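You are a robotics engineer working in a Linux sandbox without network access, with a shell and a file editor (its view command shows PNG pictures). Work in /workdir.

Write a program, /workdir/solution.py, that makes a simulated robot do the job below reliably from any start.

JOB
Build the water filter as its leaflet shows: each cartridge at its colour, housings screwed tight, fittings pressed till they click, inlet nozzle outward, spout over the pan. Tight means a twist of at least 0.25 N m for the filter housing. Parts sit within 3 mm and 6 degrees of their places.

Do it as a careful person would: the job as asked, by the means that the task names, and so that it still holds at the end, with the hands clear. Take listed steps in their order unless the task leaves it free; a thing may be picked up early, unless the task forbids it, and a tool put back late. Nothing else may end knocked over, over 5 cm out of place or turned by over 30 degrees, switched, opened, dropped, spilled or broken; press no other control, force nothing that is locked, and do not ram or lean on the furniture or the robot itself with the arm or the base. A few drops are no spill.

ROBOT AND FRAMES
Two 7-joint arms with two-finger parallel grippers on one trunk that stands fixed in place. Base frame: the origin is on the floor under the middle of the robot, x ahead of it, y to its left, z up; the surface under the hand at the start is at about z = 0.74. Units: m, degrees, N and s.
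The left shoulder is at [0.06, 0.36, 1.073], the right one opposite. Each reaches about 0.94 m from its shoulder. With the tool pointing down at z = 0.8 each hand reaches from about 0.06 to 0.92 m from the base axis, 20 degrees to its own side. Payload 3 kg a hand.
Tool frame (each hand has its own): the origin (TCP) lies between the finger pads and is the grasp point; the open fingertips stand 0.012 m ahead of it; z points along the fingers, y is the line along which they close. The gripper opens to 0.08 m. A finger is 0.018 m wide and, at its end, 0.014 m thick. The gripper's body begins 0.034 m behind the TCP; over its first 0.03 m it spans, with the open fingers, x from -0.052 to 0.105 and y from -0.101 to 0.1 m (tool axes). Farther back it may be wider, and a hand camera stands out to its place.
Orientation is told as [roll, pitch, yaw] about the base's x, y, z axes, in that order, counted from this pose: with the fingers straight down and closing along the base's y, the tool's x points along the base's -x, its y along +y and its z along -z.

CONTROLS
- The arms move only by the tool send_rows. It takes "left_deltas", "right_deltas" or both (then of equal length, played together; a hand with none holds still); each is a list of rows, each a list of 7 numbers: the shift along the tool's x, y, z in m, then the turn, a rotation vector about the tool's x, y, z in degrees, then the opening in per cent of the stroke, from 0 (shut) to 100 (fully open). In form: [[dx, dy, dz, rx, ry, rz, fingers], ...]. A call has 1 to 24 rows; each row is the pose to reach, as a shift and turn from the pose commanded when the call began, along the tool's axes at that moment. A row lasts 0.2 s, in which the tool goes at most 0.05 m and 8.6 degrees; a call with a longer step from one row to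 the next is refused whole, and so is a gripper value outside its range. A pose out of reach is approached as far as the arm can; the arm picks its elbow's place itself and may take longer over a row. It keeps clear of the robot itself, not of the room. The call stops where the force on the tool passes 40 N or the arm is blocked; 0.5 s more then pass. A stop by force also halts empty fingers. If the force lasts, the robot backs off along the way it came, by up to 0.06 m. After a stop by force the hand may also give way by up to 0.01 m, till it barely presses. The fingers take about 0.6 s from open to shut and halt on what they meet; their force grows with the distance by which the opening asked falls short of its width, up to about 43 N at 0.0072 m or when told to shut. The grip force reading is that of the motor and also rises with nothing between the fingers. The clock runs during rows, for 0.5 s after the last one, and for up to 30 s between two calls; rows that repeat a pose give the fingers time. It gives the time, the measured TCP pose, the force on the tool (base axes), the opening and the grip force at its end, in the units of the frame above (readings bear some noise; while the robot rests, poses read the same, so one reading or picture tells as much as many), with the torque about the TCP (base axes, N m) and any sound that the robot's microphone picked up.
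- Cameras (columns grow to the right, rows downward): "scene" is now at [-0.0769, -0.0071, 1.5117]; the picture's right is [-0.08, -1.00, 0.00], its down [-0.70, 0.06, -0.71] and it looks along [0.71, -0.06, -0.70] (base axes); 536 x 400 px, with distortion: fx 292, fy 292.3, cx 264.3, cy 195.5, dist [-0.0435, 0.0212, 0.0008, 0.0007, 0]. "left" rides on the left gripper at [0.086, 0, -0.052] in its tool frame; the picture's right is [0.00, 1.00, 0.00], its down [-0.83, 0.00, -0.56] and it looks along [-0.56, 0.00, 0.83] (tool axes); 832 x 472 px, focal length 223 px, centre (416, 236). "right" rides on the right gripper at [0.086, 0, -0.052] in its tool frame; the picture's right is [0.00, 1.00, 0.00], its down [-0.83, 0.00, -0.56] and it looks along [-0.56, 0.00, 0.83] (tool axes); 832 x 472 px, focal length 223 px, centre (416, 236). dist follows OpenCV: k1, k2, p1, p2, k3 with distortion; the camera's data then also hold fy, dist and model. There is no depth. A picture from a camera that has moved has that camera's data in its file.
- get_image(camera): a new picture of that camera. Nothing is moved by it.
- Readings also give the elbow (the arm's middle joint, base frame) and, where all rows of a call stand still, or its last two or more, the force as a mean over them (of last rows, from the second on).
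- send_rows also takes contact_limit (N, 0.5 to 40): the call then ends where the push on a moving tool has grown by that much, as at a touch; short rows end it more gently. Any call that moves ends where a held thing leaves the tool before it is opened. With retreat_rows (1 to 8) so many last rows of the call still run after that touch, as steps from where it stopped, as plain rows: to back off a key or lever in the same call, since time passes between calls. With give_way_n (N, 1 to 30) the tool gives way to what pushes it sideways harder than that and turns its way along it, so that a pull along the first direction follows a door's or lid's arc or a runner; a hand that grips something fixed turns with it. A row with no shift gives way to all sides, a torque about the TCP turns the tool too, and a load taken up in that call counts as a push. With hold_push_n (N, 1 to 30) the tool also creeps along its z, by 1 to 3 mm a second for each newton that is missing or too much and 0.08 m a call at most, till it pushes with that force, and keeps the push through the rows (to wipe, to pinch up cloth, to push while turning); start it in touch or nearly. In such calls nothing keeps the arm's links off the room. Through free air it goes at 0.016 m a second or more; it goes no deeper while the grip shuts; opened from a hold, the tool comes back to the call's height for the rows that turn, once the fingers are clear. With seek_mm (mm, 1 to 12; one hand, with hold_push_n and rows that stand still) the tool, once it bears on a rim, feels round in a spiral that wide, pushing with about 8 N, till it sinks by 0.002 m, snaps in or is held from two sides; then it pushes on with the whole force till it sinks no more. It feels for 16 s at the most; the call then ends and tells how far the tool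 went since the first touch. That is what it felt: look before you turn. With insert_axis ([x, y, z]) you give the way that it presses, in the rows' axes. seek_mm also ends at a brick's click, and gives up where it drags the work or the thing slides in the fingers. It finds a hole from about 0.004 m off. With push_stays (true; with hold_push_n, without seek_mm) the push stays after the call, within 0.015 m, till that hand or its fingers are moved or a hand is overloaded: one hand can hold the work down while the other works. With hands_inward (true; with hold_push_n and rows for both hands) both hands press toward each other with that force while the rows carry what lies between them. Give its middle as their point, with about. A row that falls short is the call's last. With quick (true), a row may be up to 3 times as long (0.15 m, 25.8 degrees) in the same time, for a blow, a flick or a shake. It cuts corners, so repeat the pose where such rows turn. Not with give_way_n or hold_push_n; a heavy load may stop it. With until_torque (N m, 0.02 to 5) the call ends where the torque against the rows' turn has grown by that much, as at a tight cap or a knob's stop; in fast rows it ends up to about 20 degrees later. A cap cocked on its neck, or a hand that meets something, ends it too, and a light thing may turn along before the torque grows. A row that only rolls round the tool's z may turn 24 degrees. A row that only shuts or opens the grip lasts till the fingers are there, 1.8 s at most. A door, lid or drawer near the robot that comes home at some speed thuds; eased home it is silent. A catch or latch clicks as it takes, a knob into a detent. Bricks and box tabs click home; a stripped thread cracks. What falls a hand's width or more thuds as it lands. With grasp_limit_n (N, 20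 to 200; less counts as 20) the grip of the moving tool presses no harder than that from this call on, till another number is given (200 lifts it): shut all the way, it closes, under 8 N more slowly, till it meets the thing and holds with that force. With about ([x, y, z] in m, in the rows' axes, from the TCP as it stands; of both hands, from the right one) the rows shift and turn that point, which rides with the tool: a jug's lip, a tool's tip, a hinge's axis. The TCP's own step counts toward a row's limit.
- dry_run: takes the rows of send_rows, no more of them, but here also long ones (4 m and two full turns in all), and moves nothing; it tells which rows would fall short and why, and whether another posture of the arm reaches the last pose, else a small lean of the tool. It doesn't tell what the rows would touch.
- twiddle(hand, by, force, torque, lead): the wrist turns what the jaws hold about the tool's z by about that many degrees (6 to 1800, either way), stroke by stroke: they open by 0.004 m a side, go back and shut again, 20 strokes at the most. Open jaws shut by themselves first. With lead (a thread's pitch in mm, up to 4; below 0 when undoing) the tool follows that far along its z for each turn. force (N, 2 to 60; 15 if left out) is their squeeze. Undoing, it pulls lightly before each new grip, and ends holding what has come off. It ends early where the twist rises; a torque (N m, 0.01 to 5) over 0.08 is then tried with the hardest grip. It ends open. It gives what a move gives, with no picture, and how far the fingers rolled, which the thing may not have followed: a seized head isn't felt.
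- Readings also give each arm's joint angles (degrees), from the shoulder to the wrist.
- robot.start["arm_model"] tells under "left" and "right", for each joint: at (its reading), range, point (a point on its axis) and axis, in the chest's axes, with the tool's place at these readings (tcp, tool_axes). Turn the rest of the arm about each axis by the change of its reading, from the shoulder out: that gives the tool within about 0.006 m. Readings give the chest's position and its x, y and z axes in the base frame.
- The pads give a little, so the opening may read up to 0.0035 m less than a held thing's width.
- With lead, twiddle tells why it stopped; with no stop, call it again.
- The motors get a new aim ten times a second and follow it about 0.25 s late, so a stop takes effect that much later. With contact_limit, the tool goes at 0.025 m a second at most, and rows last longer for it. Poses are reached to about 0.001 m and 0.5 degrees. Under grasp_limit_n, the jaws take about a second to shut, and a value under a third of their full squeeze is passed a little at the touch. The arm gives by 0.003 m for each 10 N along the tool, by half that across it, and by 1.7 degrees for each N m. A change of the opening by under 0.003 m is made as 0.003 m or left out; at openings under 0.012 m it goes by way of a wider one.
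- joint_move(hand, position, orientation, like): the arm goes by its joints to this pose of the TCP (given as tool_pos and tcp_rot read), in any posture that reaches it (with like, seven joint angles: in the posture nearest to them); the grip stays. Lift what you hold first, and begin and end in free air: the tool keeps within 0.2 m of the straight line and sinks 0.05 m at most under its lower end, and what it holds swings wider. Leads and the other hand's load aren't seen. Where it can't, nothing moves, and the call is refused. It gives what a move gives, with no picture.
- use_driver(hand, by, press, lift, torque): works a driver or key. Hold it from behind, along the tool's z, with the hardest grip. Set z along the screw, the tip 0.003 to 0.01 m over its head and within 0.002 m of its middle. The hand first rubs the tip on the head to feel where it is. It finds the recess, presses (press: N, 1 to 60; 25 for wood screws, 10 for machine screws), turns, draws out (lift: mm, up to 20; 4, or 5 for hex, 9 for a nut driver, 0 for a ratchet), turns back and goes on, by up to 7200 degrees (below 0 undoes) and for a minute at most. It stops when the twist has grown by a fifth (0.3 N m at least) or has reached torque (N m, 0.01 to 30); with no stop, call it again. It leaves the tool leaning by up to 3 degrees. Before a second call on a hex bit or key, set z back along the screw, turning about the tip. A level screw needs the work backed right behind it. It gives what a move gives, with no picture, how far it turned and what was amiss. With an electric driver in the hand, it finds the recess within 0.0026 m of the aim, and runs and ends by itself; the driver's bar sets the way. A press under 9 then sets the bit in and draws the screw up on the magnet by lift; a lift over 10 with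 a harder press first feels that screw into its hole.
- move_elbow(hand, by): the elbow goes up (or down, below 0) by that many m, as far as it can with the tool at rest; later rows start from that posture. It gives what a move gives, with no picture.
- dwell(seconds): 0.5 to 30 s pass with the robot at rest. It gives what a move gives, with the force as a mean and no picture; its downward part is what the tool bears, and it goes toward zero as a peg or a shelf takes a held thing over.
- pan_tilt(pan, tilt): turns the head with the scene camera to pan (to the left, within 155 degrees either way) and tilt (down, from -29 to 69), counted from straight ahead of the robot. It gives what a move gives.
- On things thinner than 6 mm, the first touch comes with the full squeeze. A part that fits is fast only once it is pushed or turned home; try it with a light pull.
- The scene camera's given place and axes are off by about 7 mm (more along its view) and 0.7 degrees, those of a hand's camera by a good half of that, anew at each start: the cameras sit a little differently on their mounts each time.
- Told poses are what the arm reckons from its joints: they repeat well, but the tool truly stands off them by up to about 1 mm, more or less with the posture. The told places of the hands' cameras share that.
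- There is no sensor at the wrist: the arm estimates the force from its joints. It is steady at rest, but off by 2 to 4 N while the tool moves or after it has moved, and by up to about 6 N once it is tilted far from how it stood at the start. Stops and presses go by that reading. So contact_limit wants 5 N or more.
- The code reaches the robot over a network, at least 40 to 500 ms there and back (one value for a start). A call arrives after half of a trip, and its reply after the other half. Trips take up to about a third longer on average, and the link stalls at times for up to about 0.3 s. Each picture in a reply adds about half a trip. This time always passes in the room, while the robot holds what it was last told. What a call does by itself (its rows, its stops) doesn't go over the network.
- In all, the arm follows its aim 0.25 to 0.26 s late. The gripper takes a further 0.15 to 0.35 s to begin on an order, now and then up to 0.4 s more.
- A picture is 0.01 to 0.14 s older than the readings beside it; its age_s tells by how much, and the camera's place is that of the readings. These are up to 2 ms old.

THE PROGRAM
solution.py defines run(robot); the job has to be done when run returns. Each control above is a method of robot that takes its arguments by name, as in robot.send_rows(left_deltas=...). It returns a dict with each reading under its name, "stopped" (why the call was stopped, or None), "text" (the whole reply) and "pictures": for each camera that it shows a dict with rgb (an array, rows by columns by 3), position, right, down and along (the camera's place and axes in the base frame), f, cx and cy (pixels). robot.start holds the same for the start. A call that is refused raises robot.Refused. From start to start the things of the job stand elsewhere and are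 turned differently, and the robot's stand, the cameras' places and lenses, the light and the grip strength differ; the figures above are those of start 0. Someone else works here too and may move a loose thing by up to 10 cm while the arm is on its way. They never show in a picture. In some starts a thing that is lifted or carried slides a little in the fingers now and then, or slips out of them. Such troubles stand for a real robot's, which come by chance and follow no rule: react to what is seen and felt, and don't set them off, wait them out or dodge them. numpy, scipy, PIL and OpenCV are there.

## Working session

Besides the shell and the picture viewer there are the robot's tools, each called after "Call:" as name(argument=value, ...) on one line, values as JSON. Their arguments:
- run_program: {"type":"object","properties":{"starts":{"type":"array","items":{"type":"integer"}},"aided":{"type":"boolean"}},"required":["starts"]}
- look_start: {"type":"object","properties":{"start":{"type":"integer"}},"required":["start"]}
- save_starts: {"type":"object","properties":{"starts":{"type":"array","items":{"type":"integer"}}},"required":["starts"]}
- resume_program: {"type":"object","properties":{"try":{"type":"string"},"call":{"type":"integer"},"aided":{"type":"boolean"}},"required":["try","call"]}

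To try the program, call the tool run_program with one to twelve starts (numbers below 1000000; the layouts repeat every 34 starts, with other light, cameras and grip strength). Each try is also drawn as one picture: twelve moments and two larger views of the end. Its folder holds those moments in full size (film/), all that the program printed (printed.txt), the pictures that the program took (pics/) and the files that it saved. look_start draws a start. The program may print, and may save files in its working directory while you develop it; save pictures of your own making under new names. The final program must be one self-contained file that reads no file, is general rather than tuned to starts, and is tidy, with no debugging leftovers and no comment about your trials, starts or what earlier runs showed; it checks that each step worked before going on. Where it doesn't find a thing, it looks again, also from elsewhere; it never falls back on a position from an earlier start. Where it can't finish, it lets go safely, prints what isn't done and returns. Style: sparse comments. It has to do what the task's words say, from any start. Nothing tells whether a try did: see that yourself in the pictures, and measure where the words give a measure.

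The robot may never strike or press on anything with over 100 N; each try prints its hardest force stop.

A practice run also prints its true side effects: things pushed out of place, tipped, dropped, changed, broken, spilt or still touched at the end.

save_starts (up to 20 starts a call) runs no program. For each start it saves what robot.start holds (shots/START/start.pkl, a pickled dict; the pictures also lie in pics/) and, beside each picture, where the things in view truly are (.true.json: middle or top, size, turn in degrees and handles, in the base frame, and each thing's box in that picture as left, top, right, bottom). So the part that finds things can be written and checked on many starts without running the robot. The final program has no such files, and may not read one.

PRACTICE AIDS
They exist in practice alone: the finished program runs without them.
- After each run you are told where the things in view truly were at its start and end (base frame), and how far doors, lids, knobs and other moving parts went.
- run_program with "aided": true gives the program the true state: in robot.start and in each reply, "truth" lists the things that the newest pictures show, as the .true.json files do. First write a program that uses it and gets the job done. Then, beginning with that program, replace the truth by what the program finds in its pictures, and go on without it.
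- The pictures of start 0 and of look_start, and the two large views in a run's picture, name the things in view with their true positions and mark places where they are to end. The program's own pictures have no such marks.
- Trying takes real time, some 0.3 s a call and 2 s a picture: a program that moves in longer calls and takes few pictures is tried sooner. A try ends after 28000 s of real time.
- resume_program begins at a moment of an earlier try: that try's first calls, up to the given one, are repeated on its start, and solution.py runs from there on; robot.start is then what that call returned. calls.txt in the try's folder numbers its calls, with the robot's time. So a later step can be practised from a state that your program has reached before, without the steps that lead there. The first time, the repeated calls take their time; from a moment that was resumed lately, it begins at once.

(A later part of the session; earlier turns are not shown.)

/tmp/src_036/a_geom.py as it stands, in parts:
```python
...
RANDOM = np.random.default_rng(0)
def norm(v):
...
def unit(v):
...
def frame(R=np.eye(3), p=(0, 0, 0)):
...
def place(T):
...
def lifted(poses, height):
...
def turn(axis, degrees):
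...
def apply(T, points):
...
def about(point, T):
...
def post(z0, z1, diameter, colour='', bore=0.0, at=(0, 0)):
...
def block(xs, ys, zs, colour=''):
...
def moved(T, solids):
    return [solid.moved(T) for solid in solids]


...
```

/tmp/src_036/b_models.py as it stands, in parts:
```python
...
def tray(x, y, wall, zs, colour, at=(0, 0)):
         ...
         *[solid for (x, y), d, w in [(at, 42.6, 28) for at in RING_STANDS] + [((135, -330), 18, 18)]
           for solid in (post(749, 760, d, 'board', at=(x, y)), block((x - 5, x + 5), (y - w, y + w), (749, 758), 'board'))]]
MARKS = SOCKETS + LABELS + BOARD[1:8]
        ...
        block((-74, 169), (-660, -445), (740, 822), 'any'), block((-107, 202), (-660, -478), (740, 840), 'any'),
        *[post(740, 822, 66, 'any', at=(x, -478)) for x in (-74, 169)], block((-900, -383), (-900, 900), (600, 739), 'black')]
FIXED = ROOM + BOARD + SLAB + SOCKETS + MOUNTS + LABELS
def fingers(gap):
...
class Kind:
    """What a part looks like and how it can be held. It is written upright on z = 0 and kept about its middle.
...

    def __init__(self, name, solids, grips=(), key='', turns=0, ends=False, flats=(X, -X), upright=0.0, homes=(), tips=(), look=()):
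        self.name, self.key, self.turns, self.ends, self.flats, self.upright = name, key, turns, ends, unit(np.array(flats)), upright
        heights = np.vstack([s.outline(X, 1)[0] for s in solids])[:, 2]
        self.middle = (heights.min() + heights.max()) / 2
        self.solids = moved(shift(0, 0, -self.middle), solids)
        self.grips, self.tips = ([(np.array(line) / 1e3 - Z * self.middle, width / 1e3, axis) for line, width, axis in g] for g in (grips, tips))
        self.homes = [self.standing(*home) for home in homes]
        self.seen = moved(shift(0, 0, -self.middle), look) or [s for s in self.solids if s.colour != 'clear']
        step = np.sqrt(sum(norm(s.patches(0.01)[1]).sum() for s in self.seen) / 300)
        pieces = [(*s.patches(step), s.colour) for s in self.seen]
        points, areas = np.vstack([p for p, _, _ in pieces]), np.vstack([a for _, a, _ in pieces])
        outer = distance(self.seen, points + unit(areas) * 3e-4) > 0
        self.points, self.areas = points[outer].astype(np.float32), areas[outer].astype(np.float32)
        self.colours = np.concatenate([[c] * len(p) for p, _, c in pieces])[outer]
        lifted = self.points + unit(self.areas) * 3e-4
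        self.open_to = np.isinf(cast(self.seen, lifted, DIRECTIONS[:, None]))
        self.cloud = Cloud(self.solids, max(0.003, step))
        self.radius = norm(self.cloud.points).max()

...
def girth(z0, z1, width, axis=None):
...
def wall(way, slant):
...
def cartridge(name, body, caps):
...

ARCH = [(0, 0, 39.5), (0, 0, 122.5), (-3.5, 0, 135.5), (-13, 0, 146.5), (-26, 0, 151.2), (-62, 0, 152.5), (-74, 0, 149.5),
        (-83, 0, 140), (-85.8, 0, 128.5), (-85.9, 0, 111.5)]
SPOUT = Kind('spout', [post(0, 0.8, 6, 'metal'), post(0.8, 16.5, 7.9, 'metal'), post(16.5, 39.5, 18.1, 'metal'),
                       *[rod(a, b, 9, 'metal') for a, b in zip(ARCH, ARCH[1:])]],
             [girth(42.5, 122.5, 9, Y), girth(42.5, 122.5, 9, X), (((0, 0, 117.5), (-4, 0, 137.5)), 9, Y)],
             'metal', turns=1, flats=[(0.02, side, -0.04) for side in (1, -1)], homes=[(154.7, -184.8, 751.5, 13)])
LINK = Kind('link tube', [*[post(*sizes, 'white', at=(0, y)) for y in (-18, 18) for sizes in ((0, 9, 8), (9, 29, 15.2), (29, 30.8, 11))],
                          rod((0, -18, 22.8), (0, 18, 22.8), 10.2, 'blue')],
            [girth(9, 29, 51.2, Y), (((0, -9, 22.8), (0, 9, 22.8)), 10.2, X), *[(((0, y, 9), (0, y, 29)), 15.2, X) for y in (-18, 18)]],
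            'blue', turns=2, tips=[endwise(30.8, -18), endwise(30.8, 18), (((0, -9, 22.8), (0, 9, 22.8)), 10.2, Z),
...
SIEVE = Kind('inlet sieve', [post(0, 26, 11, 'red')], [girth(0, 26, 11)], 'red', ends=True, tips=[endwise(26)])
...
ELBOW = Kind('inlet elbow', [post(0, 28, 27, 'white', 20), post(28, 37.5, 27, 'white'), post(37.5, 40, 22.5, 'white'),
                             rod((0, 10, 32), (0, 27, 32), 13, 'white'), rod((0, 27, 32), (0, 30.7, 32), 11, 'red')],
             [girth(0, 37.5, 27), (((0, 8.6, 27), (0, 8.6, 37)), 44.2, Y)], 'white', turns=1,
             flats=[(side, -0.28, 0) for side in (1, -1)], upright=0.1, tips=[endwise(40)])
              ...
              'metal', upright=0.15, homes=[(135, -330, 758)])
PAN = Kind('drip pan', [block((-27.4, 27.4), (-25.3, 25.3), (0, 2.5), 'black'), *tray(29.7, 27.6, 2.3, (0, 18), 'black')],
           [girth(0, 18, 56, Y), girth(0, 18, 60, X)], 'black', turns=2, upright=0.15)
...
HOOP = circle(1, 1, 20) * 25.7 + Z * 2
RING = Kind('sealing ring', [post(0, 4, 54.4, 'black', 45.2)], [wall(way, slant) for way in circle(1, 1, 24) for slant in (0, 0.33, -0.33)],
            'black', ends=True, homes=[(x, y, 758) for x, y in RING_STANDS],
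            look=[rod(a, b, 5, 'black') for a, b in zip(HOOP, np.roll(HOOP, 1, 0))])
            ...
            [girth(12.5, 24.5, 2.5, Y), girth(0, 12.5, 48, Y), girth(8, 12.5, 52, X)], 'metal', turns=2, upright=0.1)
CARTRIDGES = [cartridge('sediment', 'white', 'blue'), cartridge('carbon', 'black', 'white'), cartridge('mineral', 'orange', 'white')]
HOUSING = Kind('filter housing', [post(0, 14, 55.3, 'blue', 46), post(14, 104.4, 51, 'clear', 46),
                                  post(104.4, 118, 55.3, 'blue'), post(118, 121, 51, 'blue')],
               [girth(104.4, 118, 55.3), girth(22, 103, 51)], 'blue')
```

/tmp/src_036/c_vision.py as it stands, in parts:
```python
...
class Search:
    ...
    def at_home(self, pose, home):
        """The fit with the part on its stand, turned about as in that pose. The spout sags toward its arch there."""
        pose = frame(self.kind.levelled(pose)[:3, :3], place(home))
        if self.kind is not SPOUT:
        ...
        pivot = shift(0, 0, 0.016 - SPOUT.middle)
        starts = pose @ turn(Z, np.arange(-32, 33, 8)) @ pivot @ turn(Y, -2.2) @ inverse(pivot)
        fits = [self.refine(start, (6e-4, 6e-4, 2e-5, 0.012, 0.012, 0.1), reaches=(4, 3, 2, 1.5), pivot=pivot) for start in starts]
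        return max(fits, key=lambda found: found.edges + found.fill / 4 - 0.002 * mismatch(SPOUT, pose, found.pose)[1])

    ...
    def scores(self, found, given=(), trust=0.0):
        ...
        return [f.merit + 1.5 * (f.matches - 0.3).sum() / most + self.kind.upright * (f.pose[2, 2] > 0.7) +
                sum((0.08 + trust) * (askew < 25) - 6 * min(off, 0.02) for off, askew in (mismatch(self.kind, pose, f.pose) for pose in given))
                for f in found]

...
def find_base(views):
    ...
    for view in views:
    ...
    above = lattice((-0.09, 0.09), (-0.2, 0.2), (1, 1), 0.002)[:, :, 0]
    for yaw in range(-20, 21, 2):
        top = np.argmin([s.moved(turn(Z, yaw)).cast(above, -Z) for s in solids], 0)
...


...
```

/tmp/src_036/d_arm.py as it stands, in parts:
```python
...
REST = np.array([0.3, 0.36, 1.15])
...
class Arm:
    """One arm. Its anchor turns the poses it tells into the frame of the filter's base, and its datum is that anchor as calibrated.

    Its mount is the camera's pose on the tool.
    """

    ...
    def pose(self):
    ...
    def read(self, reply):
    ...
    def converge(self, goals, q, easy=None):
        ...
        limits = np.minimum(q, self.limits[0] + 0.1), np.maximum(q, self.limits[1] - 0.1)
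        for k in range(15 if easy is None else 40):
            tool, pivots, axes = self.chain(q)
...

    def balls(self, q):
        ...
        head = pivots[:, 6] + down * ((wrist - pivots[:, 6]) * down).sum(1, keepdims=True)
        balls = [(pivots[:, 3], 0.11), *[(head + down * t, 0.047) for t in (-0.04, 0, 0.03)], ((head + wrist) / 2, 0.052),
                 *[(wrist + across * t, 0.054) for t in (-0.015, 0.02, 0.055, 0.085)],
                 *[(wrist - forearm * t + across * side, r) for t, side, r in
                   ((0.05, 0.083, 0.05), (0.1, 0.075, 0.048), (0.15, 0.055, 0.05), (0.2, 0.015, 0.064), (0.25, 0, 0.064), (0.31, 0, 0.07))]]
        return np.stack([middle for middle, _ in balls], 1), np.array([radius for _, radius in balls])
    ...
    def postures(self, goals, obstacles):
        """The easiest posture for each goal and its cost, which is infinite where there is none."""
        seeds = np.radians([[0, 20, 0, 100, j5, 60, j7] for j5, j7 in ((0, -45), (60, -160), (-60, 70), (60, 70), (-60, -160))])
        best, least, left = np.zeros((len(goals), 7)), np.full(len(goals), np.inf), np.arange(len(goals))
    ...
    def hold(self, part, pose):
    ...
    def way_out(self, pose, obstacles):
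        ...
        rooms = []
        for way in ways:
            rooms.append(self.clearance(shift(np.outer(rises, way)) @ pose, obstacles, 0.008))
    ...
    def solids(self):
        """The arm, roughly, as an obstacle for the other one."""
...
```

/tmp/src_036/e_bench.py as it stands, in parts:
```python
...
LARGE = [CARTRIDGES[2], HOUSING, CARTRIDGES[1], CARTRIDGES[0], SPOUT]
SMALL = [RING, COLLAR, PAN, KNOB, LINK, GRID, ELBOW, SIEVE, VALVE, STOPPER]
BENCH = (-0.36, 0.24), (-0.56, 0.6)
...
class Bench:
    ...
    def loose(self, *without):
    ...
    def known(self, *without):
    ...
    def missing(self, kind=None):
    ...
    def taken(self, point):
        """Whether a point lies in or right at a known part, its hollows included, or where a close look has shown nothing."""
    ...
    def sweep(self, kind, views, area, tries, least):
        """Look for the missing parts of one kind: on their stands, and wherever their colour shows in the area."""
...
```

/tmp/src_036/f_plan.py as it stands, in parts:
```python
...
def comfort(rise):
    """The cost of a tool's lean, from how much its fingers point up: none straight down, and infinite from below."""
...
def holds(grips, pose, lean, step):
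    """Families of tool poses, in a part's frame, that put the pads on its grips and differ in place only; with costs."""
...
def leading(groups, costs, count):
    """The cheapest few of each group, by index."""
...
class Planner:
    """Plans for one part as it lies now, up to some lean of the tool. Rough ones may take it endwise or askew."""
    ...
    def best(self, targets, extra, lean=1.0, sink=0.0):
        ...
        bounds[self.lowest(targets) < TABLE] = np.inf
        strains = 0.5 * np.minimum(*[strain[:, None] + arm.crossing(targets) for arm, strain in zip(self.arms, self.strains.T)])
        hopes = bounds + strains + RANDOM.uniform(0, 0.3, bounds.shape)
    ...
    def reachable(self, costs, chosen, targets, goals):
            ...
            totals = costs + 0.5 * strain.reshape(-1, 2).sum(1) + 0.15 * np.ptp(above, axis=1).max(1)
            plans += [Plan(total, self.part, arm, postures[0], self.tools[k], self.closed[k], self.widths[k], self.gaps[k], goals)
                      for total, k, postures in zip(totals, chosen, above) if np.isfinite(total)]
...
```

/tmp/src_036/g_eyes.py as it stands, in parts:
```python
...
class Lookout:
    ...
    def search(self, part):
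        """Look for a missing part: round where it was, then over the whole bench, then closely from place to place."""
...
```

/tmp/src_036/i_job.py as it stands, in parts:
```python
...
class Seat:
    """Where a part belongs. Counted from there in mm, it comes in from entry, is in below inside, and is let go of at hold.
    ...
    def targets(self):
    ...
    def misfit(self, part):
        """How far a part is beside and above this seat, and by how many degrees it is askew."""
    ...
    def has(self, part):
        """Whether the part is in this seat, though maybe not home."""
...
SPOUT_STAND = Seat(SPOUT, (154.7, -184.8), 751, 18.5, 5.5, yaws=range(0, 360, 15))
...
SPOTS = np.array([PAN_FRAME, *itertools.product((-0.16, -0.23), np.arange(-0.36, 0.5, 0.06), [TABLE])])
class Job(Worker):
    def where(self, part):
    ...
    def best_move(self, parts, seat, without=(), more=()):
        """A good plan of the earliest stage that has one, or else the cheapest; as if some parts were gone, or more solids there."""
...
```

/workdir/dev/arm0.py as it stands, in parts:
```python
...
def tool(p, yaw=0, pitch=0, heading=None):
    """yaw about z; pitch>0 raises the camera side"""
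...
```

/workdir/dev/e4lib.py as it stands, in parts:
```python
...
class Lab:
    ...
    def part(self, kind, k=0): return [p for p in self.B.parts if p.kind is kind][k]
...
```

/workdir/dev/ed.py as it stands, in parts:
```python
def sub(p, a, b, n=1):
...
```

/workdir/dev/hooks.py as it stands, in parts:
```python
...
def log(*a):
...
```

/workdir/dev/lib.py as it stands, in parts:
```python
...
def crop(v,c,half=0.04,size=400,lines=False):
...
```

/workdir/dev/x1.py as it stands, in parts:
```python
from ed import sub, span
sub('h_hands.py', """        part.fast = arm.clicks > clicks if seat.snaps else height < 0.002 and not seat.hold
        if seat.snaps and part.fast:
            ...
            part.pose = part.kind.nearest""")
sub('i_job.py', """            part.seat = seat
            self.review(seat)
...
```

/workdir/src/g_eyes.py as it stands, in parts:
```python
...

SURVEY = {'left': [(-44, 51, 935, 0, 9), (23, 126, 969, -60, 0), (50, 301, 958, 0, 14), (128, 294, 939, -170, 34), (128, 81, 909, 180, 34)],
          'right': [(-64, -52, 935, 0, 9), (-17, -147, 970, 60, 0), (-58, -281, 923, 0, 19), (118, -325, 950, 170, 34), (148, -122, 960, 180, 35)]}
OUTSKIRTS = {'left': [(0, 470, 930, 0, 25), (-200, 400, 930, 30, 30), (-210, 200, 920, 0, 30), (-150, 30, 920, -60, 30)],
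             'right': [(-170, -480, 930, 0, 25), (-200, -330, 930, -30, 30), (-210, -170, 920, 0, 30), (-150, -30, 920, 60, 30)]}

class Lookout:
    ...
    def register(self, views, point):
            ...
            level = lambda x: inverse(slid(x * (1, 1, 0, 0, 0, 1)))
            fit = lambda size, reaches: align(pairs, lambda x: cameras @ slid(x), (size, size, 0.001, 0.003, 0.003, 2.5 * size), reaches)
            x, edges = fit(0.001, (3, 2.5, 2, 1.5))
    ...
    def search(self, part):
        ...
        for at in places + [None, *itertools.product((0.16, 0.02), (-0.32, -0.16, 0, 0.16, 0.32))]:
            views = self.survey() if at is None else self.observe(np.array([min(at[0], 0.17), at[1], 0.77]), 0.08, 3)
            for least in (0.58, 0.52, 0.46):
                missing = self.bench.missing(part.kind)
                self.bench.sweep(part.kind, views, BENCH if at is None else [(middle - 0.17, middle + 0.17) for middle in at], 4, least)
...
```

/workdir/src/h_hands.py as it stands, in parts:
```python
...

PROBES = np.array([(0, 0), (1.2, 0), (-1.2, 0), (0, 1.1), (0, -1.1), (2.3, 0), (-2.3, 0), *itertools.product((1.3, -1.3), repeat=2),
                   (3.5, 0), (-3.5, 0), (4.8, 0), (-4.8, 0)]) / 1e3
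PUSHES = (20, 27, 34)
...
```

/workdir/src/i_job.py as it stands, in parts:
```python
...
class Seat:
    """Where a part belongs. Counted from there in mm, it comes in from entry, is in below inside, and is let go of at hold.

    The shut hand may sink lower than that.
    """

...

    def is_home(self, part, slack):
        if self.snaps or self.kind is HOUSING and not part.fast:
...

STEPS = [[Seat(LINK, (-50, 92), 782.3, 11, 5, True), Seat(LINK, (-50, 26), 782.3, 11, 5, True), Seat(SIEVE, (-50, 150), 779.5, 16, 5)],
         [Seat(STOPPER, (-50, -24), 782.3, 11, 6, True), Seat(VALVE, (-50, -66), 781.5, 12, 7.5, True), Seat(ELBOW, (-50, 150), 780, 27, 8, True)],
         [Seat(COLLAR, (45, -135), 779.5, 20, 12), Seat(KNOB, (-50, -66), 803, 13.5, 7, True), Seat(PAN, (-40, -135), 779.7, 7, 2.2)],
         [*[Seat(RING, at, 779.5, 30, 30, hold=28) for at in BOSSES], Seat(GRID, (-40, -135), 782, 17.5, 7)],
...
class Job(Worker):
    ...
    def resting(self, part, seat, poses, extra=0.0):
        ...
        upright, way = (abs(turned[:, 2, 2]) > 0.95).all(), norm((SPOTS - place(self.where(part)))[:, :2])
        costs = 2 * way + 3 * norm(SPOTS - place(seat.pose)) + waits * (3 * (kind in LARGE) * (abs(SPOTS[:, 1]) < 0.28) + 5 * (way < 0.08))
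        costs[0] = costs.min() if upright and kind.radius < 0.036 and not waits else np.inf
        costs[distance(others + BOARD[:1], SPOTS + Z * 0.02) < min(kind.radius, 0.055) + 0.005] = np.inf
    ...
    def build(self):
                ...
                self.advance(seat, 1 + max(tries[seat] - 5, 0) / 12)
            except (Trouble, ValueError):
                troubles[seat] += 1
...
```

```bash
cd /workdir && cat > dev/tidy.py <<'EOF'
import re
R = {}
def L(f, n, text, upto=None): R.setdefault(f, []).append((n, upto or n, text))
def B(f, n, *marks):
    """break line n before each mark, indenting to the open bracket"""
    lines = open(f'/tmp/src_036/{f}').read().split('\n')
    pre = '\n'.join(lines[max(0, n - 6):n - 1]) + '\n'
    s = lines[n - 1]
    for m in marks:
        k = s.rindex(m); head = s[:k].rstrip(); text = pre + head
        depth = 0
        for i in range(len(text) - 1, -1, -1):
            if text[i] in ')]}': depth += 1
            elif text[i] in '([{':
                if depth == 0: break
                depth -= 1
        else: raise Exception((f, n))
        col = i - text.rfind('\n', 0, i)
        s = head + '\n' + ' ' * col + s[k:]
    L(f, n, s)

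f = 'a_geom.py'
B(f, 232, 'for k in range')
f = 'b_models.py'
B(f, 20, 'for solid in')
B(f, 28, 'block((x - 5')
B(f, 34, 'block((-900, -383)')
L(f, 69, '''    turns: how many places round z look alike (0: all). ends: whether it is the same upside down.
    flats: the sides of which one is up when it lies. key: the colour that gives it away.
    grips: each has two ends of the line that the pads press on, the width there, and the closing axis (None: any).
    tips: grips that only do for carrying it somewhere. look: its shape to the eye, where the solids are too rough.
    upright: how much likelier it stands than not. homes: the stands made for it.''', 72)
B(f, 75, 'homes=()')
L(f, 76, '''        self.name, self.key, self.turns, self.ends, self.upright = name, key, turns, ends, upright
        self.flats = unit(np.array(flats))''')
L(f, 80, '''        self.grips, self.tips = ([(np.array(line) / 1e3 - Z * self.middle, width / 1e3, axis)
                                  for line, width, axis in given] for given in (grips, tips))''')
L(f, 128, '''    solids = [post(0, 4, 32.6, caps, 14.5), post(4, 91, 32, body, 14.5), post(91, 95, 32.6, caps, 14.5)]
    return Kind(name + ' cartridge', solids, [girth(4, 91, 32)], body, ends=True)''', 129)
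L(f, 132, '''ARCH = [(0, 0, 39.5), (0, 0, 122.5), (-3.5, 0, 135.5), (-13, 0, 146.5), (-26, 0, 151.2), (-62, 0, 152.5),
        (-74, 0, 149.5), (-83, 0, 140), (-85.8, 0, 128.5), (-85.9, 0, 111.5)]''', 133)
B(f, 138, 'for sizes in')
B(f, 140, '*[(((0, y, 9)')
B(f, 154, '*tray(29.7')
B(f, 159, '[wall(way')
B(f, 166, "cartridge('mineral'")
f = 'c_vision.py'
B(f, 10, "'clear'")
L(f, 24, '''    values = cv2.remap(image, flat, None, cv2.INTER_LINEAR, borderMode=cv2.BORDER_REPLICATE)
    return values.reshape(*pixels.shape[:-1], 3)''')
L(f, 32, '''        f, cx, cy = picture['f'], picture['cx'] - 0.5, picture['cy'] - 0.5
        self.lens = np.array([[f, 0, cx], [0, f, cy], [0, 0, 1]])''')
L(f, 55, '''        front = front[:, None]
        cut = front + (back - front) * (front[..., 2:] - 0.005) / (front[..., 2:] - back[:, 2:])
        pixels = self.pixels(np.vstack([front[:, 0], cut.reshape(-1, 3)]))''', 56)
L(f, 86, '''        crop = view.rgb[self.lo[1]:self.hi[1], self.lo[0]:self.hi[0]]
        self.smooth = cv2.GaussianBlur(crop.astype(np.float32), (0, 0), 0.7)''')
L(f, 108, '''            floor = {'metal': -0.4, 'white': -0.7}.get(colour, -1)
            self.maps[colour] = np.clip(np.log(chance / self.maps['known']) / 1.5, floor, 1)''')
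L(f, 133, '''        """Visible outline points of the solids, their normals in the picture, and the edge's offset and strength there.''')
L(f, 212, '''        likely = self.merit > -0.15 and self.seen > 0.3 * len(search.windows)
        self.quality = (self.edges + min(self.fill, 0.4) / 4) * likely''')
L(f, 247, '''            points = self.kind.points[RANDOM.integers(len(self.kind.points), size=(len(parents), 1))]
            pivots = apply(parents, points)[:, 0]''')
L(f, 255, '''        """Fit the outline; the pose's spread counts along these axes, at the pivot. Each view may be a little off."""''')
B(f, 283, 'for start in')
L(f, 291, '''            near = norm(place(flat) - place(home)) < 0.02 * (self.kind.turns or 0.2)
            if near and askew < 20 and abs(flat[2, 2]) > 0.9:''')
B(f, 302, 'for way in')
B(f, 311, 'for off, askew')
L(f, 315, '''        """The best fit from the given poses, which have that head start, and from many rough ones.

        Its lead is how far it is ahead of other ways of lying.
        """''')
L(f, 366, '''    """Where the filter's base stands, roughly, by matching its plan with the views laid flat; and how well it does."""''')
L(f, 379, '''        matches = cv2.matchTemplate(flat, plan.astype(np.float32), cv2.TM_CCOEFF_NORMED)
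        _, match, _, (column, row) = cv2.minMaxLoc(matches)''')
f = 'd_arm.py'
L(f, 32, '''    """One arm.

    Its anchor turns the poses it tells into the frame of the filter's base, and its datum is that anchor as calibrated.
    Its mount is the camera's pose on the tool.''', 34)
B(f, 100, '((head + wrist)')
B(f, 103, '(0.2, 0.015')
L(f, 114, '''        column = apply(self.anchor, REST * (1, -self.sign, 1))
        return (norm((middles - column)[..., :2]) - np.r_[radii, 0.11]).min(1) - 0.16''')
B(f, 118, 'for j5, j7')
L(f, 137, '''        needed = np.hypot(norm(shoulder[:, :2]) - norm(wrist[:2]), shoulder[:, 2] - wrist[2])
        return norm(pivots[5] - pivots[0]) - needed''')
L(f, 209, '''        ways = np.array([(0, 0, 1), (-0.4, 0, 1), (-1, 0, 1), (0, 0.5, 1), (0, -0.5, 1), (-0.7, 1, 1), (-0.7, -1, 1),
                         (0.4, 0, 1)])''')
L(f, 227, '''        heights = sorted([0, *np.arange(0.8, 1.07, 0.02), 1.1, 1.15], key=lambda h: (h < least, abs(h - least)))
        detours = itertools.product((0.1, 0.2, 0.3), (0.96, 1.02, 1.08, 1.15))
        for back, height in [*((0, h) for h in heights), *detours]:''', 228)
L(f, 291, '''            totals = costs[order] + 0.5 * strain + 0.1 * abs(q - self.q).max(1)
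            totals[np.isnan(totals)] = np.inf''')
f = 'e_bench.py'
L(f, 13, '''    last: where it went missing. failed: the tool poses with which it couldn't be taken. stage: how it was set down.
    trust: how sure its way of lying is. studied: views of it from all sides, if it hasn't been touched since.
    pushes: how often it was pressed or screwed. fast: whether it was felt or heard to be home. seat: where it is fitted.''', 15)
L(f, 59, '''        """Whether a point lies in a known part, its hollows included, or where a close look has shown nothing."""''')
L(f, 87, '''        rounds = (LARGE, 1, 0.55), (LARGE, 2, 0.48), (SMALL, 2, 0.6), (SMALL, 3, 0.54), (LARGE + SMALL, 6, 0.46)
        for kinds, tries, least in rounds:''')
f = 'f_plan.py'
L(f, 7, '''    """Tool poses from which the camera sees a thing past the screens, and not as the other eyes do; with costs."""''')
L(f, 40, '''    """Families of tool poses, in a part's frame, that put the pads on its grips and differ in place; with costs."""''')
L(f, 59, '''                    needed = min(0.0045, length / 2) if length > 0.005 else 0
                    fit = (depth.max(1) > min(0.0022, length / 5)) & (span > needed)''')
L(f, 65, '''    cost = 1.5 * np.clip(1 - room / 0.003, 0, 1) ** 2 + 0.4 * np.clip(1 - room / 0.008, 0, 1)
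    return np.where(room > 0.0003, cost, np.inf)''')
L(f, 69, '''    """Tool poses drawn back in the plane of the pads: along the fingers where those point down, else upward."""''')
L(f, 86, '''    """The least room round the hand where it puts a part: shut and that much deeper, then open on its way up."""''')
L(f, 99, '''    """How to move a part: the tool's pose on it before and after closing, the width, the opening, and its goals."""''')
L(f, 112, '''        step = 5 if rough and kind in LARGE else 15
        skews = (0, -15, 15, -30, 30) if rough and abs(pose[2, 2]) < 0.8 and kind.radius < 0.04 else (0,)
        for tools, costs, width, middle in holds(kind.grips + kind.tips * rough, pose, lean, step):
            for skew in skews:
                skewed = about(middle, turn(pose[2, :3], skew)) @ tools
                families.append((skewed, tools, costs + abs(skew) / 20, costs * 0 + width))''', 114)
L(f, 117, '''        middles = np.array([frame(tools[0, :3, :3], place(tools).mean(0)) for tools, *_ in families])
        slack = 0.009 + kind.radius / 3''')
L(f, 134, '''        costs = totals.min(0) + costs[k] + comfort((pose @ tools[k])[:, 2, 2])
        gaps = gaps[totals.argmin(0), np.arange(len(k))]''')
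L(f, 140, '''        self.tools, self.closed, self.widths = tools[k], closed[k], widths[k]
        self.family, self.strains = family[k], strains[family[k]]''')
B(f, 148, 'for arm, strain')
L(f, 158, '''            fresh = [n for n in leading(pairs, costs, 1) if pairs[n] not in tried]
            best = sorted(fresh, key=(costs + strains[k, t]).__getitem__)[:60]''')
B(f, 176, 'self.gaps[k]')
f = 'g_eyes.py'
B(f, 5, '(128, 294'); B(f, 6, '(118, -325'); B(f, 7, '(-150, 30'); B(f, 8, '(-150, -30')
L(f, 19, '''        parked = [solid for arm in self.arms if arm is not self.arm for solid in arm.solids()]
        return self.bench.known(*without) + parked''')
L(f, 33, '''        stretch = lambda arm: max(0.76, norm(apply(arm.anchor, arm.pivots[0]) - point))
        return min(self.arms, key=lambda arm: stretch(arm) + 0.01 * (arm is not self.arm))''')
L(f, 85, '''        """Correct the working arm's anchor by the marks in view; or both for good, if the base has slid."""''')
B(f, 95, '(size, size')
B(f, 149, 'for yaw in')
L(f, 171, '''        """Fit the held part in the fingers. One view hardly tells depth, so its likely ways to move come first."""''')
L(f, 192, '''                gain = other.edges - doubt(other.pose) - best.edges + doubt(best.pose)
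                if gain > 0.06 and other.fill > best.fill - 0.1:''')
L(f, 216, '''                self.bench.sweep(part.kind, views, area, 4, least)''')
f = 'h_hands.py'
L(f, 5, '''PROBES = np.array([(0, 0), (1.2, 0), (-1.2, 0), (0, 1.1), (0, -1.1), (2.3, 0), (-2.3, 0),
                   *itertools.product((1.3, -1.3), repeat=2), (3.5, 0), (-3.5, 0), (4.8, 0), (-4.8, 0)]) / 1e3''', 6)
L(f, 9, '''# For pressing from above: the opening on the way down, the opening at work, and the fingertips' depth below the top.''')
L(f, 99, '''        """Open as wide as there is room for, and draw back the clearest way; pose is the part's, if that is known."""''')
L(f, 123, '''        """Feel for the way into the seat; the tool's pose for the part at home, and how far above that it is."""''')
L(f, 136, '''                    on_rim = force > 10 and height > seat.entry - 0.003 and tool[2, 2] > -0.85
                    if height < 0.003 or arm.clicks > clicks or on_rim:''')
L(f, 149, '''        """Tilt a stuck part about its lower end; the tool's pose with which it goes deepest, and how high it stays."""''')
L(f, 187, '''        """Press a part home: a link on both caps, the valve and a ring on their shoulders, the spout by its pipe."""''')
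L(f, 207, '''        """Turn the elbow or the spout back by that many degrees. Its catch pops, and should click again."""''')
f = 'i_job.py'
L(f, 7, '''    """Where a part belongs.

    Counted from there in mm, it comes in from entry, is in below inside, and is let go of at hold.
    The shut hand may go lower than that by sink.''', 9)
B(f, 37, 'Seat(SIEVE'); B(f, 38, 'Seat(ELBOW'); B(f, 39, 'Seat(PAN')
L(f, 46, '''# How far short of lying a part may be let go of, as a slope: slim parts tip onto their sides, the collar onto its foot.''')
L(f, 57, '''        """Free places on a level top for a part turned like these poses, with costs. Large parts wait at the sides."""''')
L(f, 62, '''        costs = 2 * way + 3 * norm(SPOTS - place(seat.pose))
        costs += waits * (3 * (kind in LARGE) * (abs(SPOTS[:, 1]) < 0.28) + 5 * (way < 0.08))''')
L(f, 75, '''        return np.vstack([lifted(targets, d) for d in drops]), np.concatenate([costs + 270 * d for d in drops])''')
L(f, 79, '''        goals = seat.targets(), 0
        plan = abs(part.pose[2, 2]) > 0.9 and Planner(part, obstacles, self.arms, 22).best(*goals, 3, seat.sink)
        return plan or Planner(part, obstacles, self.arms).best(*goals, 1, seat.sink)''', 80)
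L(f, 113, '''        """A good plan of the earliest stage that has one, or else the cheapest.

        It is made as if some parts were gone, or more solids there.
        """''')
L(f, 140, '''        for part in (p for p in loose if seat.kind in CARTRIDGES and p.kind in (HOUSING, SPOUT)):
            behind = part.pose[0, 3] > 0.08 and abs(part.pose[1, 3]) < 0.3 and not SPOUT_STAND.has(part)
            if behind and not self.best_move([part], seat, self.bench.loose(), tall):''', 141)
L(f, 183, '''        elif seat.kind is RING and part.pushes < 4 and seat.is_astride(part):''')

for f, edits in R.items():
    lines = open(f'/tmp/src_036/{f}').read().split('\n')
    for a, b, text in sorted(edits, reverse=True):
        lines[a - 1:b] = text.split('\n')
    open(f'/workdir/src/{f}', 'w').write('\n'.join(lines))
from ed import sub
sub('g_eyes.py', "0.77]), 0.08, 3)\n", "0.77]), 0.08, 3)\n            area = BENCH if at is None else [(middle - 0.17, middle + 0.17) for middle in at]\n")
sub('i_job.py', "    def is_home(self", '''    def is_astride(self, ring):
        """Whether a ring lies on top of its boss, too far off the middle to be pressed down."""
        beside, above, _ = self.misfit(ring)
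        return beside > (0.003, 0.001)[ring.pushes % 2] and above > 0.005

    def is_home(self''')
sub('i_job.py', "except (Trouble, ValueError):", "except (Trouble, ValueError, IndexError):")
EOF
dev/py dev/tidy.py && awk 'length($0)>120 {print FILENAME": "FNR": "length($0)": "$0}' src/*.py; diff -r /tmp/src_036 src | grep '^>' | cut -c1-140 | head -220
```

```text
src/e_bench.py: 15: 121:     pushes: how often it was pressed or screwed. fast: whether it was felt or heard to be home. seat: where it is fitted.
>             return np.concatenate([self.clearance(poses[k:k + 3000], obstacles, cap)
>                                    for k in range(0, len(poses), 3000)])
> MOUNTS = [solid for at in BOSSES
>           for solid in (post(780, 791.7, 42.4, 'white', at=at), post(791.7, 808, 12.7, 'white', at=at))]
>            for solid in (post(749, 760, d, 'board', at=(x, y)),
>                          block((x - 5, x + 5), (y - w, y + w), (749, 758), 'board'))]]
>         *[post(740, 822, 66, 'any', at=(x, -478)) for x in (-74, 169)],
>         block((-900, -383), (-900, 900), (600, 739), 'black')]
>     turns: how many places round z look alike (0: all). ends: whether it is the same upside down.
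>     flats: the sides of which one is up when it lies. key: the colour that gives it away.
>     grips: each has two ends of the line that the pads press on, the width there, and the closing axis (None: any).
>     tips: grips that only do for carrying it somewhere. look: its shape to the eye, where the solids are too rough.
>     upright: how much likelier it stands than not. homes: the stands made for it.
>     def __init__(self, name, solids, grips=(), key='', turns=0, ends=False, flats=(X, -X), upright=0.0,
>                  homes=(), tips=(), look=()):
>         self.name, self.key, self.turns, self.ends, self.upright = name, key, turns, ends, upright
>         self.flats = unit(np.array(flats))
>         self.grips, self.tips = ([(np.array(line) / 1e3 - Z * self.middle, width / 1e3, axis)
>                                   for line, width, axis in given] for given in (grips, tips))
>     solids = [post(0, 4, 32.6, caps, 14.5), post(4, 91, 32, body, 14.5), post(91, 95, 32.6, caps, 14.5)]
>     return Kind(name + ' cartridge', solids, [girth(4, 91, 32)], body, ends=True)
> ARCH = [(0, 0, 39.5), (0, 0, 122.5), (-3.5, 0, 135.5), (-13, 0, 146.5), (-26, 0, 151.2), (-62, 0, 152.5),
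>         (-74, 0, 149.5), (-83, 0, 140), (-85.8, 0, 128.5), (-85.9, 0, 111.5)]
> LINK = Kind('link tube', [*[post(*sizes, 'white', at=(0, y)) for y in (-18, 18)
>                             for sizes in ((0, 9, 8), (9, 29, 15.2), (29, 30.8, 11))],
>             [girth(9, 29, 51.2, Y), (((0, -9, 22.8), (0, 9, 22.8)), 10.2, X),
>              *[(((0, y, 9), (0, y, 29)), 15.2, X) for y in (-18, 18)]],
> PAN = Kind('drip pan', [block((-27.4, 27.4), (-25.3, 25.3), (0, 2.5), 'black'),
>                         *tray(29.7, 27.6, 2.3, (0, 18), 'black')],
> RING = Kind('sealing ring', [post(0, 4, 54.4, 'black', 45.2)],
>             [wall(way, slant) for way in circle(1, 1, 24) for slant in (0, 0.33, -0.33)],
> CARTRIDGES = [cartridge('sediment', 'white', 'blue'), cartridge('carbon', 'black', 'white'),
>               cartridge('mineral', 'orange', 'white')]
>          'shade': (0.3, 0.015, 4.6, 0.08, 0.02, 0.3), 'metal': (0.1, 0, 4.8, 0.13, 0.03, 0.55),
>          'clear': (-0.08, 0.02, 4.2, 0.2, 0.04, 0.5)}
>     values = cv2.remap(image, flat, None, cv2.INTER_LINEAR, borderMode=cv2.BORDER_REPLICATE)
>     return values.reshape(*pixels.shape[:-1], 3)
>         f, cx, cy = picture['f'], picture['cx'] - 0.5, picture['cy'] - 0.5
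>         self.lens = np.array([[f, 0, cx], [0, f, cy], [0, 0, 1]])
>         front = front[:, None]
>         cut = front + (back - front) * (front[..., 2:] - 0.005) / (front[..., 2:] - back[:, 2:])
>         pixels = self.pixels(np.vstack([front[:, 0], cut.reshape(-1, 3)]))
>         crop = view.rgb[self.lo[1]:self.hi[1], self.lo[0]:self.hi[0]]
>         self.smooth = cv2.GaussianBlur(crop.astype(np.float32), (0, 0), 0.7)
>             floor = {'metal': -0.4, 'white': -0.7}.get(colour, -1)
>             self.maps[colour] = np.clip(np.log(chance / self.maps['known']) / 1.5, floor, 1)
>         """Visible outline points of the solids, their normals in the picture, and the edge's offset and strength there.
>         likely = self.merit > -0.15 and self.seen > 0.3 * len(search.windows)
>         self.quality = (self.edges + min(self.fill, 0.4) / 4) * likely
>             points = self.kind.points[RANDOM.integers(len(self.kind.points), size=(len(parents), 1))]
>             pivots = apply(parents, points)[:, 0]
>         """Fit the outline; the pose's spread counts along these axes, at the pivot. Each view may be a little off."""
>         fits = [self.refine(start, (6e-4, 6e-4, 2e-5, 0.012, 0.012, 0.1), reaches=(4, 3, 2, 1.5), pivot=pivot)
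>                 for start in starts]
>             near = norm(place(flat) - place(home)) < 0.02 * (self.kind.turns or 0.2)
>             if near and askew < 20 and abs(flat[2, 2]) > 0.9:
>                 fits = [self.refine(shift(way * drop) @ pose, spread, reaches=(2.5, 2, 1.5))
>                         for way in [-Z, sight][:1 + (drop > 0.002)]]
>                 sum((0.08 + trust) * (askew < 25) - 6 * min(off, 0.02)
>                     for off, askew in (mismatch(self.kind, pose, f.pose) for pose in given))
>         """The best fit from the given poses, which have that head start, and from many rough ones.
> 
>         Its lead is how far it is ahead of other ways of lying.
>         """
>     """Where the filter's base stands, roughly, by matching its plan with the views laid flat; and how well it does."""
>         matches = cv2.matchTemplate(flat, plan.astype(np.float32), cv2.TM_CCOEFF_NORMED)
>         _, match, _, (column, row) = cv2.minMaxLoc(matches)
>     """One arm.
>     Its anchor turns the poses it tells into the frame of the filter's base, and its datum is that anchor as calibrated.
>         balls = [(pivots[:, 3], 0.11), *[(head + down * t, 0.047) for t in (-0.04, 0, 0.03)],
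>                  ((head + wrist) / 2, 0.052),
>                    ((0.05, 0.083, 0.05), (0.1, 0.075, 0.048), (0.15, 0.055, 0.05),
>                     (0.2, 0.015, 0.064), (0.25, 0, 0.064), (0.31, 0, 0.07))]]
>         column = apply(self.anchor, REST * (1, -self.sign, 1))
>         return (norm((middles - column)[..., :2]) - np.r_[radii, 0.11]).min(1) - 0.16
>         seeds = np.radians([[0, 20, 0, 100, j5, 60, j7]
>                             for j5, j7 in ((0, -45), (60, -160), (-60, 70), (60, 70), (-60, -160))])
>         needed = np.hypot(norm(shoulder[:, :2]) - norm(wrist[:2]), shoulder[:, 2] - wrist[2])
>         return norm(pivots[5] - pivots[0]) - needed
>         ways = np.array([(0, 0, 1), (-0.4, 0, 1), (-1, 0, 1), (0, 0.5, 1), (0, -0.5, 1), (-0.7, 1, 1), (-0.7, -1, 1),
>                          (0.4, 0, 1)])
>         heights = sorted([0, *np.arange(0.8, 1.07, 0.02), 1.1, 1.15], key=lambda h: (h < least, abs(h - least)))
>         detours = itertools.product((0.1, 0.2, 0.3), (0.96, 1.02, 1.08, 1.15))
>         for back, height in [*((0, h) for h in heights), *detours]:
>             totals = costs[order] + 0.5 * strain + 0.1 * abs(q - self.q).max(1)
>             totals[np.isnan(totals)] = np.inf
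>     last: where it went missing. failed: the tool poses with which it couldn't be taken. stage: how it was set down.
>     trust: how sure its way of lying is. studied: views of it from all sides, if it hasn't been touched since.
>     pushes: how often it was pressed or screwed. fast: whether it was felt or heard to be home. seat: where it is fitted.
>         """Whether a point lies in a known part, its hollows included, or where a close look has shown nothing."""
>         rounds = (LARGE, 1, 0.55), (LARGE, 2, 0.48), (SMALL, 2, 0.6), (SMALL, 3, 0.54), (LARGE + SMALL, 6, 0.46)
>         for kinds, tries, least in rounds:
>     """Tool poses from which the camera sees a thing past the screens, and not as the other eyes do; with costs."""
>     """Families of tool poses, in a part's frame, that put the pads on its grips and differ in place; with costs."""
>                     needed = min(0.0045, length / 2) if length > 0.005 else 0
>                     fit = (depth.max(1) > min(0.0022, length / 5)) & (span > needed)
>     cost = 1.5 * np.clip(1 - room / 0.003, 0, 1) ** 2 + 0.4 * np.clip(1 - room / 0.008, 0, 1)
>     return np.where(room > 0.0003, cost, np.inf)
>     """Tool poses drawn back in the plane of the pads: along the fingers where those point down, else upward."""
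>     """The least room round the hand where it puts a part: shut and that much deeper, then open on its way up."""
>     """How to move a part: the tool's pose on it before and after closing, the width, the opening, and its goals."""
>         step = 5 if rough and kind in LARGE else 15
>         skews = (0, -15, 15, -30, 30) if rough and abs(pose[2, 2]) < 0.8 and kind.radius < 0.04 else (0,)
>         for tools, costs, width, middle in holds(kind.grips + kind.tips * rough, pose, lean, step):
>             for skew in skews:
>                 skewed = about(middle, turn(pose[2, :3], skew)) @ tools
>                 families.append((skewed, tools, costs + abs(skew) / 20, costs * 0 + width))
>         middles = np.array([frame(tools[0, :3, :3], place(tools).mean(0)) for tools, *_ in families])
>         slack = 0.009 + kind.radius / 3
>         costs = totals.min(0) + costs[k] + comfort((pose @ tools[k])[:, 2, 2])
>         gaps = gaps[totals.argmin(0), np.arange(len(k))]
>         self.tools, self.closed, self.widths = tools[k], closed[k], widths[k]
>         self.family, self.strains = family[k], strains[family[k]]
>         strains = 0.5 * np.minimum(*[strain[:, None] + arm.crossing(targets)
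>                                      for arm, strain in zip(self.arms, self.strains.T)])
>             fresh = [n for n in leading(pairs, costs, 1) if pairs[n] not in tried]
>             best = sorted(fresh, key=(costs + strains[k, t]).__getitem__)[:60]
>             plans += [Plan(total, self.part, arm, postures[0], self.tools[k], self.closed[k], self.widths[k],
>                            self.gaps[k], goals)
> SURVEY = {'left': [(-44, 51, 935, 0, 9), (23, 126, 969, -60, 0), (50, 301, 958, 0, 14),
>                    (128, 294, 939, -170, 34), (128, 81, 909, 180, 34)],
>           'right': [(-64, -52, 935, 0, 9), (-17, -147, 970, 60, 0), (-58, -281, 923, 0, 19),
>                     (118, -325, 950, 170, 34), (148, -122, 960, 180, 35)]}
> OUTSKIRTS = {'left': [(0, 470, 930, 0, 25), (-200, 400, 930, 30, 30), (-210, 200, 920, 0, 30),
>                       (-150, 30, 920, -60, 30)],
>              'right': [(-170, -480, 930, 0, 25), (-200, -330, 930, -30, 30), (-210, -170, 920, 0, 30),
>                        (-150, -30, 920, 60, 30)]}
>         parked = [solid for arm in self.arms if arm is not self.arm for solid in arm.solids()]
>         return self.bench.known(*without) + parked
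>         stretch = lambda arm: max(0.76, norm(apply(arm.anchor, arm.pivots[0]) - point))
>         return min(self.arms, key=lambda arm: stretch(arm) + 0.01 * (arm is not self.arm))
>         """Correct the working arm's anchor by the marks in view; or both for good, if the base has slid."""
>             fit = lambda size, reaches: align(pairs, lambda x: cameras @ slid(x),
>                                               (size, size, 0.001, 0.003, 0.003, 2.5 * size), reaches)
>         fits = [search.refine(seat.pose @ turn(Z, yaw), (5e-4, 5e-4, 5e-4, 0.005, 0.005, 0.1))
>                 for yaw in range(-40, 41, 5)]
>         """Fit the held part in the fingers. One view hardly tells depth, so its likely ways to move come first."""
>                 gain = other.edges - doubt(other.pose) - best.edges + doubt(best.pose)
>                 if gain > 0.06 and other.fill > best.fill - 0.1:
>             area = BENCH if at is None else [(middle - 0.17, middle + 0.17) for middle in at]
>                 self.bench.sweep(part.kind, views, area, 4, least)
> PROBES = np.array([(0, 0), (1.2, 0), (-1.2, 0), (0, 1.1), (0, -1.1), (2.3, 0), (-2.3, 0),
>                    *itertools.product((1.3, -1.3), repeat=2), (3.5, 0), (-3.5, 0), (4.8, 0), (-4.8, 0)]) / 1e3
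> # For pressing from above: the opening on the way down, the opening at work, and the fingertips' depth below the top.
>         """Open as wide as there is room for, and draw back the clearest way; pose is the part's, if that is known."""
>         """Feel for the way into the seat; the tool's pose for the part at home, and how far above that it is."""
>                     on_rim = force > 10 and height > seat.entry - 0.003 and tool[2, 2] > -0.85
>                     if height < 0.003 or arm.clicks > clicks or on_rim:
>         """Tilt a stuck part about its lower end; the tool's pose with which it goes deepest, and how high it stays."""
>         """Press a part home: a link on both caps, the valve and a ring on their shoulders, the spout by its pipe."""
>         """Turn the elbow or the spout back by that many degrees. Its catch pops, and should click again."""
>     """Where a part belongs.
>     Counted from there in mm, it comes in from entry, is in below inside, and is let go of at hold.
>     The shut hand may go lower than that by sink.
>     def is_astride(self, ring):
>         """Whether a ring lies on top of its boss, too far off the middle to be pressed down."""
>         beside, above, _ = self.misfit(ring)
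>         return beside > (0.003, 0.001)[ring.pushes % 2] and above > 0.005
> 
> STEPS = [[Seat(LINK, (-50, 92), 782.3, 11, 5, True), Seat(LINK, (-50, 26), 782.3, 11, 5, True),
>           Seat(SIEVE, (-50, 150), 779.5, 16, 5)],
>          [Seat(STOPPER, (-50, -24), 782.3, 11, 6, True), Seat(VALVE, (-50, -66), 781.5, 12, 7.5, True),
>           Seat(ELBOW, (-50, 150), 780, 27, 8, True)],
>          [Seat(COLLAR, (45, -135), 779.5, 20, 12), Seat(KNOB, (-50, -66), 803, 13.5, 7, True),
>           Seat(PAN, (-40, -135), 779.7, 7, 2.2)],
> # How far short of lying a part may be let go of, as a slope: slim parts tip onto their sides, the collar onto its foot.
>         """Free places on a level top for a part turned like these poses, with costs. Large parts wait at the sides."""
>         costs = 2 * way + 3 * norm(SPOTS - place(seat.pose))
>         costs += waits * (3 * (kind in LARGE) * (abs(SPOTS[:, 1]) < 0.28) + 5 * (way < 0.08))
>         return np.vstack([lifted(targets, d) for d in drops]), np.concatenate([costs + 270 * d for d in drops])
>         goals = seat.targets(), 0
>         plan = abs(part.pose[2, 2]) > 0.9 and Planner(part, obstacles, self.arms, 22).best(*goals, 3, seat.sink)
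>         return plan or Planner(part, obstacles, self.arms).best(*goals, 1, seat.sink)
>         """A good plan of the earliest stage that has one, or else the cheapest.
> 
>         It is made as if some parts were gone, or more solids there.
>         """
>         for part in (p for p in loose if seat.kind in CARTRIDGES and p.kind in (HOUSING, SPOUT)):
>             behind = part.pose[0, 3] > 0.08 and abs(part.pose[1, 3]) < 0.3 and not SPOUT_STAND.has(part)
>             if behind and not self.best_move([part], seat, self.bench.loose(), tall):
>         elif seat.kind is RING and part.pushes < 4 and seat.is_astride(part):
>             except (Trouble, ValueError, IndexError):
```

```bash
cd /workdir && dev/py - <<'EOF'
from ed import sub
sub('e_bench.py', "    pushes: how often it was pressed or screwed. fast: whether it was felt or heard to be home. seat: where it is fitted.", "    pushes: how often it was pressed or screwed. fast: whether it was felt or heard to be home. seat: where it is set.")
EOF
awk 'length($0)>120' src/*.py | wc -l; sed -n 62,80p src/b_models.py; sed -n 28,38p src/d_arm.py; sed -n 5,14p src/i_job.py; dev/b.sh 'TROUBLES=22' && python -c "
import solution" && rm -f log.txt; python -m pyflakes solution.py 2>&1 | head; rm -rf /tmp/src_037; cp -r src /tmp/src_037; df -h /workdir | tail -1; ls runs | tail -3
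```

```text
0
    z, a = 1 - 2 * k / n, k * np.pi * (3 - 5 ** 0.5)
    return np.c_[np.sqrt(1 - z * z) * np.cos(a), np.sqrt(1 - z * z) * np.sin(a), z]


DIRECTIONS = sphere_points(160)


class Kind:
    """What a part looks like and how it can be held. It is written upright on z = 0 and kept about its middle.

    turns: how many places round z look alike (0: all). ends: whether it is the same upside down.
    flats: the sides of which one is up when it lies. key: the colour that gives it away.
    grips: each has two ends of the line that the pads press on, the width there, and the closing axis (None: any).
    tips: grips that only do for carrying it somewhere. look: its shape to the eye, where the solids are too rough.
    upright: how much likelier it stands than not. homes: the stands made for it.
    """

    def __init__(self, name, solids, grips=(), key='', turns=0, ends=False, flats=(X, -X), upright=0.0,
                 homes=(), tips=(), look=()):
    return room


class Arm:
    """One arm.

    Its anchor turns the poses it tells into the frame of the filter's base, and its datum is that anchor as calibrated.
    Its mount is the camera's pose on the tool.
    """

    def __init__(self, robot, side):

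class Seat:
    """Where a part belongs.

    Counted from there in mm, it comes in from entry, is in below inside, and is let go of at hold.
    The shut hand may go lower than that by sink.
    """

    def __init__(self, kind, at, z, entry, inside, snaps=False, hold=0, yaws=(0,)):
        self.kind, self.pose, self.snaps, self.yaws = kind, kind.standing(*at, z), snaps, np.array(yaws)
python3.13: No module named pyflakes
/dev/vda        252G   18G   64G  23% /
036_start152
036_start153
036_start154
```

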